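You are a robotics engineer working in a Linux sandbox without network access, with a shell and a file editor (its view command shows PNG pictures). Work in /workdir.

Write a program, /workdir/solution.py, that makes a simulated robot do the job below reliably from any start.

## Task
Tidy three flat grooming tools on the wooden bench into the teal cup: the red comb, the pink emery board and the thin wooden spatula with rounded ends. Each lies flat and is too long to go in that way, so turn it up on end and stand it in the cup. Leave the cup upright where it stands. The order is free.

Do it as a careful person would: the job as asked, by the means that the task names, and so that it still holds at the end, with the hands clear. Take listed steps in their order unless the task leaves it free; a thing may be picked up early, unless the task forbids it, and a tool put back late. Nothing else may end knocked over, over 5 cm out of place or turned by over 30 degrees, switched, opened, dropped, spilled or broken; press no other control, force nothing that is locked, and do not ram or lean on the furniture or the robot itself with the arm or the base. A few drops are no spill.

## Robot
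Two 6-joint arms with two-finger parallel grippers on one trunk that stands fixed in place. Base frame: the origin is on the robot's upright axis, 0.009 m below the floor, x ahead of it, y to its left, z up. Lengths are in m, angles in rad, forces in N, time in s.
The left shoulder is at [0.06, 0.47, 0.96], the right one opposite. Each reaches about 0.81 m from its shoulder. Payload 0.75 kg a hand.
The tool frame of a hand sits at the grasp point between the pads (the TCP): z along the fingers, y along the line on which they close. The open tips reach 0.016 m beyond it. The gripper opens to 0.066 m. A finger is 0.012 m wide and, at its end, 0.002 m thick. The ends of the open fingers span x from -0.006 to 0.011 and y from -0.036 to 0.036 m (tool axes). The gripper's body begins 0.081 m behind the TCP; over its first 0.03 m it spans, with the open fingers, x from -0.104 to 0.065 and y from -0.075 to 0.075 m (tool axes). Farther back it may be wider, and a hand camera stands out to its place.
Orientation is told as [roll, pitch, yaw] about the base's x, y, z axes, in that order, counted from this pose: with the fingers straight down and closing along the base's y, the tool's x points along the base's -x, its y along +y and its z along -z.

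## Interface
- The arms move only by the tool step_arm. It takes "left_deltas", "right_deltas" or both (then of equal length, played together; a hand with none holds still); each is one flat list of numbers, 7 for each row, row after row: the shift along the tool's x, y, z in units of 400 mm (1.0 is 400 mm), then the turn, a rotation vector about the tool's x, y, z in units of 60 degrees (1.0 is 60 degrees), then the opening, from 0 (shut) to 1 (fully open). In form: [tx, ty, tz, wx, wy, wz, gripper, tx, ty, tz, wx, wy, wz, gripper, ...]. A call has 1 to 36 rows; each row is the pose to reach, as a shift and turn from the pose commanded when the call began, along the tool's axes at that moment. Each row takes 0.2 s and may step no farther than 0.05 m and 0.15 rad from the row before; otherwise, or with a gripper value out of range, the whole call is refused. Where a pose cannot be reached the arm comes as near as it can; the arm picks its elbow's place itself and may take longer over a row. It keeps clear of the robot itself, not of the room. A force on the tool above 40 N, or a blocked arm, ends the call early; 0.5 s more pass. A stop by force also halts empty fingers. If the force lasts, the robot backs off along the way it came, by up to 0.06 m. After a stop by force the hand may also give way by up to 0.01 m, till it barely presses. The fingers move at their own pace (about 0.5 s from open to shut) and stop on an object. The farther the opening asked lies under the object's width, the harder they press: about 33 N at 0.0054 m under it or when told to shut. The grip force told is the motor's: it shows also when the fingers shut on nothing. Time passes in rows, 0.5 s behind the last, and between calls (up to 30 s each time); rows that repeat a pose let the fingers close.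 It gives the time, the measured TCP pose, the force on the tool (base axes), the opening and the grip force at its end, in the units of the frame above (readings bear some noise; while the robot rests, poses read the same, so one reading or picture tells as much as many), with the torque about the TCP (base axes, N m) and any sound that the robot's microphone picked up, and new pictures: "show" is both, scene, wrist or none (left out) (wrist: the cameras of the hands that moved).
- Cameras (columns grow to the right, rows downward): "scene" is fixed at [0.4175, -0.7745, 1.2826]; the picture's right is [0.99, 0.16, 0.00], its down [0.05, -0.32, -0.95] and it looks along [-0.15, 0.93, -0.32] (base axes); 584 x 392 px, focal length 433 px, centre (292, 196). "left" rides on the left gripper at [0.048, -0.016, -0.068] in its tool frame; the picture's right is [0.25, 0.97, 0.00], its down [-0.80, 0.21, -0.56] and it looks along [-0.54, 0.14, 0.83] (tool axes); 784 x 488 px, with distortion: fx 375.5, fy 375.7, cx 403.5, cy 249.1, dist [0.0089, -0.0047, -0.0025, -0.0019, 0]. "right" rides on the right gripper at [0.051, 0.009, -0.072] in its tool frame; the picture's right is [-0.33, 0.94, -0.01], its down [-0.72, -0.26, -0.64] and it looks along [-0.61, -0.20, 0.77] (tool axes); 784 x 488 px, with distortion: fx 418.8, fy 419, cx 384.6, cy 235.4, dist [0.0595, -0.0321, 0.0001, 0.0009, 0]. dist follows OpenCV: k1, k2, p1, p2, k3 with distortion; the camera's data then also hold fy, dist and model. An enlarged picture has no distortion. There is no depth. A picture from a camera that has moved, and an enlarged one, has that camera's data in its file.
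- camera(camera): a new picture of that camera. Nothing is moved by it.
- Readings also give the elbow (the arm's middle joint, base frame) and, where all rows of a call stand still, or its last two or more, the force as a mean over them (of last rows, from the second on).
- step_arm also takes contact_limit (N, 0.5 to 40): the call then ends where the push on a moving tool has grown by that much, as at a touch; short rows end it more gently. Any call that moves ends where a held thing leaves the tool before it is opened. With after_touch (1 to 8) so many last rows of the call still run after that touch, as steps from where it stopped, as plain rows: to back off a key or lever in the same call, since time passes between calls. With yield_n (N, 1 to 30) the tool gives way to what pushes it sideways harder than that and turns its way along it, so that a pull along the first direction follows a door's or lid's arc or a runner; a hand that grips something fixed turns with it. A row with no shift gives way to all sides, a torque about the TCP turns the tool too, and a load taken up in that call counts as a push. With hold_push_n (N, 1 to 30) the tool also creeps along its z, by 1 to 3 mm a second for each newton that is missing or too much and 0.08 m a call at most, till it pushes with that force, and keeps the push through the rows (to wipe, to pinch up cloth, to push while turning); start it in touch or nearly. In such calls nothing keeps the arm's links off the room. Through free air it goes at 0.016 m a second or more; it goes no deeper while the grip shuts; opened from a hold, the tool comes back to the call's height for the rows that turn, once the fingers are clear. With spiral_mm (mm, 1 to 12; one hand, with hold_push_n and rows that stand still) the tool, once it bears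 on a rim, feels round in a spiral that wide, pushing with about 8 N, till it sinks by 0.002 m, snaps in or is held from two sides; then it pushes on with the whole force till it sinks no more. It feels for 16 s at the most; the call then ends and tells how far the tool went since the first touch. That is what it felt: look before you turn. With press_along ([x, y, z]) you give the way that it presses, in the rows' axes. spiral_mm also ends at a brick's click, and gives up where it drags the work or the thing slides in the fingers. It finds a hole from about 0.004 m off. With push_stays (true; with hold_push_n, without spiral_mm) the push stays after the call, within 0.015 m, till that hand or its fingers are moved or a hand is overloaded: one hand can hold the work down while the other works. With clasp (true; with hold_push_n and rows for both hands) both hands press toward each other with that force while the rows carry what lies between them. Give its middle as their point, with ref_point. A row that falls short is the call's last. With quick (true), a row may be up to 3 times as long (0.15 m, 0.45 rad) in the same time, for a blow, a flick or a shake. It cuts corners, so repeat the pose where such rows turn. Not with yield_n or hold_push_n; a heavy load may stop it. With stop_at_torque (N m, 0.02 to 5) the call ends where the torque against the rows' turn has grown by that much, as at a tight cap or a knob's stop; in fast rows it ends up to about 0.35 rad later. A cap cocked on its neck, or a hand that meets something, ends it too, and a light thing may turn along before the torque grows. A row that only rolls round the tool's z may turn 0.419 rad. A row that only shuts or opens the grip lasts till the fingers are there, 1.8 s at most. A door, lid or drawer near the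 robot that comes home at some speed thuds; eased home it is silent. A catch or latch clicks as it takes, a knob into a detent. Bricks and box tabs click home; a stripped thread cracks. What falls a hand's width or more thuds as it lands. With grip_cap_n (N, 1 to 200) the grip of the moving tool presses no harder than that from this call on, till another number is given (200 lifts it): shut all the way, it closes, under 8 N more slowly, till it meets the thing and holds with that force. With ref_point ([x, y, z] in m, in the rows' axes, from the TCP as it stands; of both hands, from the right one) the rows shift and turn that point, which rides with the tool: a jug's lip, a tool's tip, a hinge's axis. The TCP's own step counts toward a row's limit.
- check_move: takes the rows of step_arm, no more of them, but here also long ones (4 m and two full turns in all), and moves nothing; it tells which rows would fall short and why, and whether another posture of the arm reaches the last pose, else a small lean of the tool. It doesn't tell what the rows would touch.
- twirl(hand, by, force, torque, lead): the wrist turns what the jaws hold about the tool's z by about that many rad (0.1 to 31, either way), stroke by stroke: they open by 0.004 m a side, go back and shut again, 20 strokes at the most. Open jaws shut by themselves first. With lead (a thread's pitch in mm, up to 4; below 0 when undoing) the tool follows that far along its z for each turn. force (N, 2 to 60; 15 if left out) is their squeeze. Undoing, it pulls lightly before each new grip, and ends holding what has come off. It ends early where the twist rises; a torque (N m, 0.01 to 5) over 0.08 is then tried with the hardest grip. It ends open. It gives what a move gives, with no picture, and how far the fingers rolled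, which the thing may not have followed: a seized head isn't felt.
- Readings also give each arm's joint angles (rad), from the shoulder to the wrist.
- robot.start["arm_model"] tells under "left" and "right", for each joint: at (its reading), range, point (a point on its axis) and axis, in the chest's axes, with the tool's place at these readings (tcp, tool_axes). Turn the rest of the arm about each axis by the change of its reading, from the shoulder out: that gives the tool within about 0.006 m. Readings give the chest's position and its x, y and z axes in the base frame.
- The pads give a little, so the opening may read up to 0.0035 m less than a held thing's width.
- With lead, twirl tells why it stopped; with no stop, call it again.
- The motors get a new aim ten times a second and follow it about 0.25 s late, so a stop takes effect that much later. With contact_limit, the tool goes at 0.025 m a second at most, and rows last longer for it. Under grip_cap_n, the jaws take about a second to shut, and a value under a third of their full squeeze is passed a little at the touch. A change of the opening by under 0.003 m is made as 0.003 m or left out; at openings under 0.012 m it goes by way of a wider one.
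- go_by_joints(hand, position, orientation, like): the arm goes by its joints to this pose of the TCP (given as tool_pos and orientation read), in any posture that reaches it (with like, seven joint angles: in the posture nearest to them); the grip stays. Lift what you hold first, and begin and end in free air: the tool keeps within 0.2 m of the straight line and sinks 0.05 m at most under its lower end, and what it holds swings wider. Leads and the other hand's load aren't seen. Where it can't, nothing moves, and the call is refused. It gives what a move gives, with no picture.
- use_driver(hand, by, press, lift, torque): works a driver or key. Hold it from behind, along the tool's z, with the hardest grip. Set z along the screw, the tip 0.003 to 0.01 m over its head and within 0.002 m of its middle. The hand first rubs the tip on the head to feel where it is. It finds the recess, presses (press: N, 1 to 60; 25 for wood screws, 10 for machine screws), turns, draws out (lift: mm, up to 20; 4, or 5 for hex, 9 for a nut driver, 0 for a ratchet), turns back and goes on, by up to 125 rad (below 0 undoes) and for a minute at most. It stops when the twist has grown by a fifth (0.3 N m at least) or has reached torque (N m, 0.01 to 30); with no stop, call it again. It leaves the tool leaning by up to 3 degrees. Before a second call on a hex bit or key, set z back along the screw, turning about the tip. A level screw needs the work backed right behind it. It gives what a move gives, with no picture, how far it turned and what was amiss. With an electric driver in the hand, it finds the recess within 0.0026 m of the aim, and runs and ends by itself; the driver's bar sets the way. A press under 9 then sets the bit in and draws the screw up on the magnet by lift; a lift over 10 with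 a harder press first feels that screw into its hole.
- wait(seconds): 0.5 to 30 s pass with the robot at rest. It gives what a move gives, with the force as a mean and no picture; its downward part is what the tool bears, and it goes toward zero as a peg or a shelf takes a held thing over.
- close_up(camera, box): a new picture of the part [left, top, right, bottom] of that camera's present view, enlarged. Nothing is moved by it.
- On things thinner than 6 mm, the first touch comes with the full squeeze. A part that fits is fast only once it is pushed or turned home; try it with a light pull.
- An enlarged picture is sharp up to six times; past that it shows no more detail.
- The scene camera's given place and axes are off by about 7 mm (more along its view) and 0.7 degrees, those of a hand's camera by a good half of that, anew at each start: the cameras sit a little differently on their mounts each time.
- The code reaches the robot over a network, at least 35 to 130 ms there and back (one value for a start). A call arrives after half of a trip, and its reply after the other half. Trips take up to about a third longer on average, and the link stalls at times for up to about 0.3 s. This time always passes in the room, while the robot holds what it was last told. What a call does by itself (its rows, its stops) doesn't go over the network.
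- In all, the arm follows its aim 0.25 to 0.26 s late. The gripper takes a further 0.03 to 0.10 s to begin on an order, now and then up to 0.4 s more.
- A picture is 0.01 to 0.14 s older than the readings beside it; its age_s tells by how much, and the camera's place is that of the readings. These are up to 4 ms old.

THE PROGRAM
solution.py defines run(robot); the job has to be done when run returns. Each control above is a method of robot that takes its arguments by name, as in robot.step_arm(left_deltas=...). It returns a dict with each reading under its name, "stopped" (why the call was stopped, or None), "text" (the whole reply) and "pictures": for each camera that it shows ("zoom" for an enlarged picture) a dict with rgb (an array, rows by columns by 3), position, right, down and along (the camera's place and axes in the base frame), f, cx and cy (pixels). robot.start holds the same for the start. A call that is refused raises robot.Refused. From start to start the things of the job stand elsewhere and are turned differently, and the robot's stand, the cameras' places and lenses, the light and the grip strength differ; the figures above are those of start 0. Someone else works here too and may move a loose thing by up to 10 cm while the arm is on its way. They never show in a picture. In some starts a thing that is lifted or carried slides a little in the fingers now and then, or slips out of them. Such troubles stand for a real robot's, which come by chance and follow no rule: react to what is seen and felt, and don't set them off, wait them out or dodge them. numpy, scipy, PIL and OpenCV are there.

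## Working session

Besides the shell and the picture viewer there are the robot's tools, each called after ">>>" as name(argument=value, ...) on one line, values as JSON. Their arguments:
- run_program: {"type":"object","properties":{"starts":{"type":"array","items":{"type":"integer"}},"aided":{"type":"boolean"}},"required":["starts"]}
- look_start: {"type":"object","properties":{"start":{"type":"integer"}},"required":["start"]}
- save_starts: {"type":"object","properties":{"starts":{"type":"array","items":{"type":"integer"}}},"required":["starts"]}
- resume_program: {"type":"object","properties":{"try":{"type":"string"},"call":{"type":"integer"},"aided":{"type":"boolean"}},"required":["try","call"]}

Start 0 reads:
time_s: 0.0
left_tool_pos: [0.2743, 0.0971, 1.1551]
left_orientation: [0.011, 0.005, 0.0]
left_force: [-0.5, -0.3, -0.4]
left_torque: [0.0, 0.0, -0.01]
left_finger_gap: 0.066
left_grasp_force: 0.0
left_joint angles: [1.051, 0.379, 0.0, 0.712, 0.0, 2.061, 1.049]
left_elbow: [0.143, 0.326, 1.2171]
right_tool_pos: [0.2633, -0.1219, 1.1552]
right_orientation: [-0.01, 0.007, 0.0]
right_force: [-0.6, -0.3, 0.3]
right_torque: [-0.05, 0.02, 0.01]
right_finger_gap: 0.066
right_grasp_force: 0.0
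right_joint angles: [1.042, 0.243, 0.0, 0.923, 0.002, 1.988, 1.042]
right_elbow: [0.1261, -0.358, 1.237]
chest position: [0.0, 0.0, 0.9601]
chest axes: [[1.0, 0.0, 0.0], [0.0, 1.0, 0.0], [0.0, 0.0, 1.0]]
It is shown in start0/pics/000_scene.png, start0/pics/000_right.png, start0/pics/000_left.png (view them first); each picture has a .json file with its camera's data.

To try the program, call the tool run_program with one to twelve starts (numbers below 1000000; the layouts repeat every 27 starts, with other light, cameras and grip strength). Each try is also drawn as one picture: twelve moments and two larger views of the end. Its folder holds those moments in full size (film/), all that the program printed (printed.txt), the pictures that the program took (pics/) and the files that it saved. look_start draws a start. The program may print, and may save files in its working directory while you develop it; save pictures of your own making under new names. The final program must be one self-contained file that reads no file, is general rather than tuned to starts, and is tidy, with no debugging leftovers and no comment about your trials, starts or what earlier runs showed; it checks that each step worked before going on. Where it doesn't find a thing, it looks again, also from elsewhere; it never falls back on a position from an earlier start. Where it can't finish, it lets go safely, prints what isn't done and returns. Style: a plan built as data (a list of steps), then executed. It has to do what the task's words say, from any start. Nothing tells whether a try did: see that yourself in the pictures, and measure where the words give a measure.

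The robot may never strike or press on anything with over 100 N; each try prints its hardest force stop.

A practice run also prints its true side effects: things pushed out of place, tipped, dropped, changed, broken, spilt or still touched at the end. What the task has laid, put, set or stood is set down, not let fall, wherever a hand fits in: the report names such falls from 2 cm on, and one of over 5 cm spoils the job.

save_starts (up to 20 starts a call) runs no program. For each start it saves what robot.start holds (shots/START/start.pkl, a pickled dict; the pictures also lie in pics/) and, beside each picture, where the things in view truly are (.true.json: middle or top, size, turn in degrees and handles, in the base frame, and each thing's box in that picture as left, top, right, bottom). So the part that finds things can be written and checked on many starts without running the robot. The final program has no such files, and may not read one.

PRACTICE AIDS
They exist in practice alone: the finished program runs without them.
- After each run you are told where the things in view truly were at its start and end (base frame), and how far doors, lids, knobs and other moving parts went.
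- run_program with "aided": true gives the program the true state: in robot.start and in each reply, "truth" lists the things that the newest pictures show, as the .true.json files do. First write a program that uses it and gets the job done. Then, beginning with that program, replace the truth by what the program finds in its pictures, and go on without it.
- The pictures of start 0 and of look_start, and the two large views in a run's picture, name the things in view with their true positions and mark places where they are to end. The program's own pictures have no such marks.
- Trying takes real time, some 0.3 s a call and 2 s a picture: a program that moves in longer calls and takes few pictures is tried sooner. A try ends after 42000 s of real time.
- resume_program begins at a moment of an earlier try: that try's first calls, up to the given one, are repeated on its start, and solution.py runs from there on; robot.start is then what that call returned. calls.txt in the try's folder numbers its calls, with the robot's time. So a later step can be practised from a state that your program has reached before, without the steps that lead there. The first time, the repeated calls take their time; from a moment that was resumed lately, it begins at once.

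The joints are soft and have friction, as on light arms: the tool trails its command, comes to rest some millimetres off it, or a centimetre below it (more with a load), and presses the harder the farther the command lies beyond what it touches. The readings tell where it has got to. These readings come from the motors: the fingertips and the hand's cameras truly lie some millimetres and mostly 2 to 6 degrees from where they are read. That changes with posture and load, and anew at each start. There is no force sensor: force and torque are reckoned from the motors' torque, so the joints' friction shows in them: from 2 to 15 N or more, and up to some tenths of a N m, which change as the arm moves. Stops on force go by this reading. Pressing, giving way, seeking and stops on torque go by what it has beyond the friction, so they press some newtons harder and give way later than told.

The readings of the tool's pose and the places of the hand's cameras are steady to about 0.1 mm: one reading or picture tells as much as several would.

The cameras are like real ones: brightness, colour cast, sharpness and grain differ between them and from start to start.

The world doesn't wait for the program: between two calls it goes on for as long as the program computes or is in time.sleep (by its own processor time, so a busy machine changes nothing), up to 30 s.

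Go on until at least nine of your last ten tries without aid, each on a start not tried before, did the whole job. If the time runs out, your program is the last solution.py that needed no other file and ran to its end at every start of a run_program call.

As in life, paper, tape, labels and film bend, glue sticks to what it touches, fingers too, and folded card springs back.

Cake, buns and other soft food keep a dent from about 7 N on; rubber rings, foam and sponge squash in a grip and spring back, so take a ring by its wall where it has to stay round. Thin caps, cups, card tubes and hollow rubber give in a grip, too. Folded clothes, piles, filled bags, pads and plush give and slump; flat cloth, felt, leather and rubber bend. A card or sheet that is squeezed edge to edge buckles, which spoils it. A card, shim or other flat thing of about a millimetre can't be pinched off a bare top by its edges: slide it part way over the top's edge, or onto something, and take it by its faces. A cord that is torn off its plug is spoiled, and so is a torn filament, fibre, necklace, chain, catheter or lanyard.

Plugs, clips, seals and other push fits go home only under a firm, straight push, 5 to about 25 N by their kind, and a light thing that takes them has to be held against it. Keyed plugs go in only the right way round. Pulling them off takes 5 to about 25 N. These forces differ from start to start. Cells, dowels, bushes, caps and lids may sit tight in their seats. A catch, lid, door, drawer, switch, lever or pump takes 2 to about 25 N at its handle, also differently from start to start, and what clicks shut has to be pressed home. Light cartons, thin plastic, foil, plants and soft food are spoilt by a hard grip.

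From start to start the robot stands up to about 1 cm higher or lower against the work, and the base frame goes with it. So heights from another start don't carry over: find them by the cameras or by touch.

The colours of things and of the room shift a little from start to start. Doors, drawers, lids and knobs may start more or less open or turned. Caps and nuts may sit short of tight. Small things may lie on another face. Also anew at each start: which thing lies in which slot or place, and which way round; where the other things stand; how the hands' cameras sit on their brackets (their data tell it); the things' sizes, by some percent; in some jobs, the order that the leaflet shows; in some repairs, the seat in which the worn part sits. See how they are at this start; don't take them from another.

```bash
cd /workdir; ls -laR . | head -50; cat start0/pics/*.json; nproc; free -g; python3 -c "import cv2, scipy, numpy; print(cv2.__version__, scipy.__version__, numpy.__version__)"
```

```text
.:
total 16
drwxr-xr-x  4 agent agent 4096 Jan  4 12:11 .
drwxr-xr-x 22 root  root  4096 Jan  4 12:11 ..
drwxr-xr-x  2 agent agent 4096 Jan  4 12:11 pics
drwxr-xr-x  3 agent agent 4096 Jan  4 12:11 start0

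./pics:
total 8
drwxr-xr-x 2 agent agent 4096 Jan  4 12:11 .
drwxr-xr-x 4 agent agent 4096 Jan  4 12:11 ..

./start0:
total 12
drwxr-xr-x 3 agent agent 4096 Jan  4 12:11 .
drwxr-xr-x 4 agent agent 4096 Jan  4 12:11 ..
drwxr-xr-x 2 agent agent 4096 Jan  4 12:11 pics

./start0/pics:
total 1496
drwxr-xr-x 2 agent agent   4096 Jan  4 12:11 .
drwxr-xr-x 3 agent agent   4096 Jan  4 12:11 ..
-rw-r--r-- 1 agent agent    275 Jan  1  1970 000_left.json
-rw-r--r-- 1 agent agent 554058 Jan  1  1970 000_left.png
-rw-r--r-- 1 agent agent    277 Jan  1  1970 000_right.json
-rw-r--r-- 1 agent agent 577312 Jan  1  1970 000_right.png
-rw-r--r-- 1 agent agent    196 Jan  1  1970 000_scene.json
-rw-r--r-- 1 agent agent 372903 Jan  1  1970 000_scene.png
{"position": [0.2264, 0.0799, 1.2232], "right": [-0.2506, 0.968, 0.0125], "down": [0.8048, 0.2012, 0.5585], "along": [0.5381, 0.15, -0.8294], "f": 375.5, "cx": 403.5, "cy": 249.1, "fy": 375.7, "dist": [0.0089, -0.0047, -0.0025, -0.0019, 0], "model": "radial", "age_s": 0.019}{"position": [0.2119, -0.1129, 1.2269], "right": [0.3262, 0.9452, -0.0002], "down": [0.7262, -0.2505, 0.6402], "along": [0.6052, -0.209, -0.7682], "f": 418.8, "cx": 384.6, "cy": 235.4, "fy": 419.0, "dist": [0.0595, -0.0321, 0.0001, 0.0009, 0], "model": "radial", "age_s": 0.03}{"position": [0.4175, -0.7745, 1.2826], "right": [0.9875, 0.1577, 0.0], "down": [0.0509, -0.319, -0.9464], "along": [-0.1493, 0.9345, -0.323], "f": 432.8, "cx": 292.0, "cy": 196.0, "age_s": 0.038}2
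               total        used        free      shared  buff/cache   available
Mem:               3           0           3           0           0           3
Swap:              0           0           0
4.12.0 1.16.1 2.3.5
```

View /workdir/start0/pics/000_scene.png

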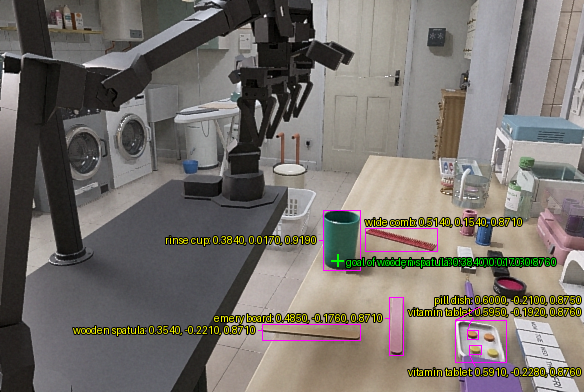

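View /workdir/start0/pics/000_right.png

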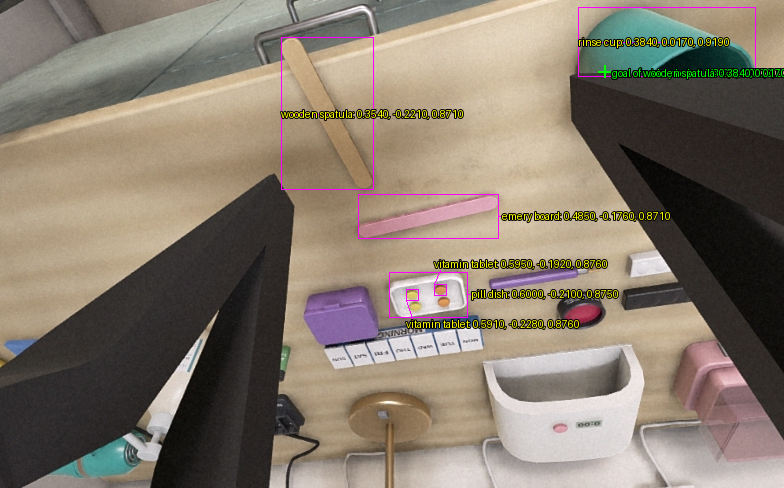

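View /workdir/start0/pics/000_left.png

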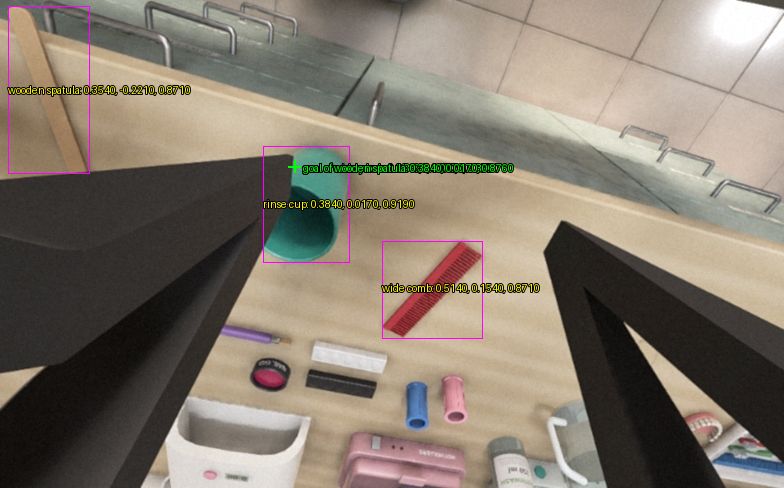

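>>> save_starts(starts=[0,1,2,3,4,5,6,7,8,9,10,11,12,13,14,15])

```text
shots/0: start.pkl, pics/000_scene.true.json, pics/000_right.true.json, pics/000_left.true.json
shots/1: start.pkl, pics/000_scene.true.json, pics/000_right.true.json, pics/000_left.true.json
shots/2: start.pkl, pics/000_scene.true.json, pics/000_right.true.json, pics/000_left.true.json
shots/3: start.pkl, pics/000_scene.true.json, pics/000_right.true.json, pics/000_left.true.json
shots/4: start.pkl, pics/000_scene.true.json, pics/000_right.true.json, pics/000_left.true.json
shots/5: start.pkl, pics/000_scene.true.json, pics/000_right.true.json, pics/000_left.true.json
shots/6: start.pkl, pics/000_scene.true.json, pics/000_right.true.json, pics/000_left.true.json
shots/7: start.pkl, pics/000_scene.true.json, pics/000_right.true.json, pics/000_left.true.json
shots/8: start.pkl, pics/000_scene.true.json, pics/000_right.true.json, pics/000_left.true.json
shots/9: start.pkl, pics/000_scene.true.json, pics/000_right.true.json, pics/000_left.true.json
shots/10: start.pkl, pics/000_scene.true.json, pics/000_right.true.json, pics/000_left.true.json
shots/11: start.pkl, pics/000_scene.true.json, pics/000_right.true.json, pics/000_left.true.json
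shots/12: start.pkl, pics/000_scene.true.json, pics/000_right.true.json, pics/000_left.true.json
shots/13: start.pkl, pics/000_scene.true.json, pics/000_right.true.json, pics/000_left.true.json
shots/14: start.pkl, pics/000_scene.true.json, pics/000_right.true.json, pics/000_left.true.json
shots/15: start.pkl, pics/000_scene.true.json, pics/000_right.true.json, pics/000_left.true.json
```

```bash
cd /workdir; ls shots/0 shots/0/pics; cat shots/0/pics/000_scene.true.json; echo; python3 -c "
import pickle, pprint
s=pickle.load(open('shots/0/start.pkl','rb'))
for k,v in s.items():
    if k=='pictures':
        for c,p in v.items(): print(c,{a:(b if a!='rgb' else b.shape) for a,b in p.items()})
    else: print(k, repr(v))
"
```

```text
shots/0:
pics
start.pkl

shots/0/pics:
000_left.json
000_left.png
000_left.true.json
000_right.json
000_right.png
000_right.true.json
000_scene.json
000_scene.png
000_scene.true.json
{"time_s": 0.0, "things": [{"name": "wide comb", "centre": [0.514, 0.154, 0.871], "size": [0.16, 0.033, 0.005], "yaw": 154.0, "tilt": 0, "foot_top_z": [0.869, 0.874], "box": [365, 228, 437, 251]}, {"name": "rinse cup", "centre": [0.384, 0.017, 0.919], "size": [0.072, 0.068, 0.1], "yaw": 29.0, "tilt": 0, "foot_top_z": [0.869, 0.969], "box": [323, 210, 360, 270]}, {"name": "emery board", "centre": [0.485, -0.176, 0.871], "size": [0.018, 0.15, 0.005], "yaw": 175.0, "tilt": 0, "foot_top_z": [0.869, 0.874], "box": [389, 297, 403, 355]}, {"name": "wooden spatula", "centre": [0.354, -0.221, 0.871], "size": [0.018, 0.15, 0.004], "yaw": -88.0, "tilt": 0, "foot_top_z": [0.869, 0.873], "box": [262, 324, 360, 340]}, {"name": "vitamin tablet", "centre": [0.595, -0.192, 0.876], "size": [0.015, 0.015, 0.006], "yaw": -102.0, "tilt": 0, "foot_top_z": [0.873, 0.879], "box": [467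, 330, 478, 339]}, {"name": "vitamin tablet", "centre": [0.591, -0.228, 0.876], "size": [0.015, 0.015, 0.006], "yaw": -98.0, "tilt": 0, "foot_top_z": [0.873, 0.879], "box": [469, 345, 481, 354]}, {"name": "pill dish", "centre": [0.6, -0.21, 0.875], "size": [0.09, 0.06, 0.012], "yaw": -97.0, "tilt": 0, "foot_top_z": [0.869, 0.881], "box": [455, 320, 506, 362]}]}
stopped None
text 'time_s: 0.0\nleft_tool_pos: [0.2743, 0.0971, 1.1551]\nleft_orientation: [0.011, 0.005, 0.0]\nleft_force: [-0.5, -0.3, -0.4]\nleft_torque: [0.0, 0.0, -0.01]\nleft_finger_gap: 0.066\nleft_grasp_force: 0.0\nleft_joint angles: [1.051, 0.379, 0.0, 0.712, 0.0, 2.061, 1.049]\nleft_elbow: [0.143, 0.326, 1.2171]\nright_tool_pos: [0.2633, -0.1219, 1.1552]\nright_orientation: [-0.01, 0.007, 0.0]\nright_force: [-0.6, -0.3, 0.3]\nright_torque: [-0.05, 0.02, 0.01]\nright_finger_gap: 0.066\nright_grasp_force: 0.0\nright_joint angles: [1.042, 0.243, 0.0, 0.923, 0.002, 1.988, 1.042]\nright_elbow: [0.1261, -0.358, 1.237]\nchest position: [0.0, 0.0, 0.9601]\nchest axes: [[1.0, 0.0, 0.0], [0.0, 1.0, 0.0], [0.0, 0.0, 1.0]]'
time_s 0.0
left_tool_pos [0.2743, 0.0971, 1.1551]
left_orientation [0.011, 0.005, 0.0]
left_force [-0.5, -0.3, -0.4]
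left_torque [0.0, 0.0, -0.01]
left_finger_gap 0.066
left_grasp_force 0.0
left_joint angles [1.051, 0.379, 0.0, 0.712, 0.0, 2.061, 1.049]
left_elbow [0.143, 0.326, 1.2171]
right_tool_pos [0.2633, -0.1219, 1.1552]
right_orientation [-0.01, 0.007, 0.0]
right_force [-0.6, -0.3, 0.3]
right_torque [-0.05, 0.02, 0.01]
right_finger_gap 0.066
right_grasp_force 0.0
right_joint angles [1.042, 0.243, 0.0, 0.923, 0.002, 1.988, 1.042]
right_elbow [0.1261, -0.358, 1.237]
chest position [0.0, 0.0, 0.9601]
chest axes [[1.0, 0.0, 0.0], [0.0, 1.0, 0.0], [0.0, 0.0, 1.0]]
scene {'position': array([ 0.4175, -0.7745,  1.2826]), 'right': array([0.9875, 0.1577, 0.    ]), 'down': array([ 0.0509, -0.319 , -0.9464]), 'along': array([-0.1493,  0.9345, -0.323 ]), 'f': 432.8, 'cx': 292.0, 'cy': 196.0, 'age_s': 0.038, 'rgb': (392, 584, 3)}
right {'position': array([ 0.2119, -0.1129,  1.2269]), 'right': array([ 3.262e-01,  9.452e-01, -2.000e-04]), 'down': array([ 0.7262, -0.2505,  0.6402]), 'along': array([ 0.6052, -0.209 , -0.7682]), 'f': 418.8, 'cx': 384.6, 'cy': 235.4, 'fy': 419.0, 'dist': array([ 0.0595, -0.0321,  0.0001,  0.0009,  0.    ]), 'model': 'radial', 'age_s': 0.03, 'rgb': (488, 784, 3)}
left {'position': array([0.2264, 0.0799, 1.2232]), 'right': array([-0.2506,  0.968 ,  0.0125]), 'down': array([0.8048, 0.2012, 0.5585]), 'along': array([ 0.5381,  0.15  , -0.8294]), 'f': 375.5, 'cx': 403.5, 'cy': 249.1, 'fy': 375.7, 'dist': array([ 0.0089, -0.0047, -0.0025, -0.0019,  0.    ]), 'model': 'radial', 'age_s': 0.019, 'rgb': (488, 784, 3)}
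arm_model {'left': {'at': [1.04999, 0.37926, 0.0, 0.71279, -0.0007, 2.06176, 1.04929], 'range': [[-3.05433, 3.05433], [-1.81514, 1.22173], [0.0, 0.0], [0.03491, 3.10669], [-3.05433, 3.05433], [-1.8326, 2.19911], [-3.05433, 3.05433]], 'point': [[0.06, 0.47, -0.048], [0.06, 0.47, 0.0], [0.06, 0.47, 0.0], [0.1428, 0.3257, 0.2566], [0.2311, 0.1717, 0.3488], [0.2753, 0.0947, 0.3948], [0.2747, 0.0959, 0.2901]], 'axis': [[0.0, 0.0, -1.0], [0.8674, 0.4976, 0.0], [0.0, 0.0, 0.0], [0.8674, 0.4976, 0.0], [-0.4417, 0.7699, -0.4606], [0.8672, 0.498, 0.0007], [0.0055, -0.011, 0.9999]], 'slides': [False, False, False, False, False, False, False], 'tcp': [0.2743, 0.0969, 0.1951], 'tool_axes': [[-1.0, -0.0006, 0.0047], [-0.0006, 0.9999, 0.011], [-0.0047, 0.011, -0.9999]]}, 'right': {'at': [1.04161, 0.24278, 0.0, 0.92398, 0.00175, 1.98793, 1.04231], 'range': [[-3.05433, 3.05433], [-1.81514, 1.22173], [0.0, 0.0], [0.03491, 3.10669], [-3.05433, 3.05433], [-1.8326, 2.19911], [-3.05433, 3.05433]], 'point': [[0.06, -0.47, -0.0481], [0.06, -0.47, 0.0], [0.06, -0.47, 0.0], [0.1256, -0.3578, 0.2769], [0.2185, -0.1991, 0.3555], [0.2649, -0.1197, 0.3948], [0.264, -0.1208, 0.2901]], 'axis': [[0.0, 0.0, 1.0], [-0.8632, 0.5049, 0.0], [0.0, 0.0, 0.0], [-0.8632, 0.5049, 0.0], [0.4642, 0.7937, 0.3931], [-0.8635, 0.5043, 0.0017], [-0.0081, -0.0105, -0.9999]], 'slides': [False, False, False, False, False, False, False], 'tcp': [0.2633, -0.1218, 0.1951], 'tool_axes': [[-1.0, 0.0008, 0.0073], [0.0008, 0.9999, -0.0105], [-0.0073, -0.0105, -0.9999]]}}
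```

```bash
cd /workdir; python3 -c "
import pickle, numpy as np, cv2
for g in range(4):
    rows=[]
    for i in range(g*4,g*4+4):
        s=pickle.load(open(f'shots/{i}/start.pkl','rb'))
        ims=[cv2.resize(np.array(s['pictures'][c]['rgb']),(600,390)) for c in ('scene','left','right')]
        rows.append(np.hstack(ims))
    cv2.imwrite(f'pics/m{g}.png',np.vstack(rows)[:,:,::-1])
"
```

```text
(no output)
```

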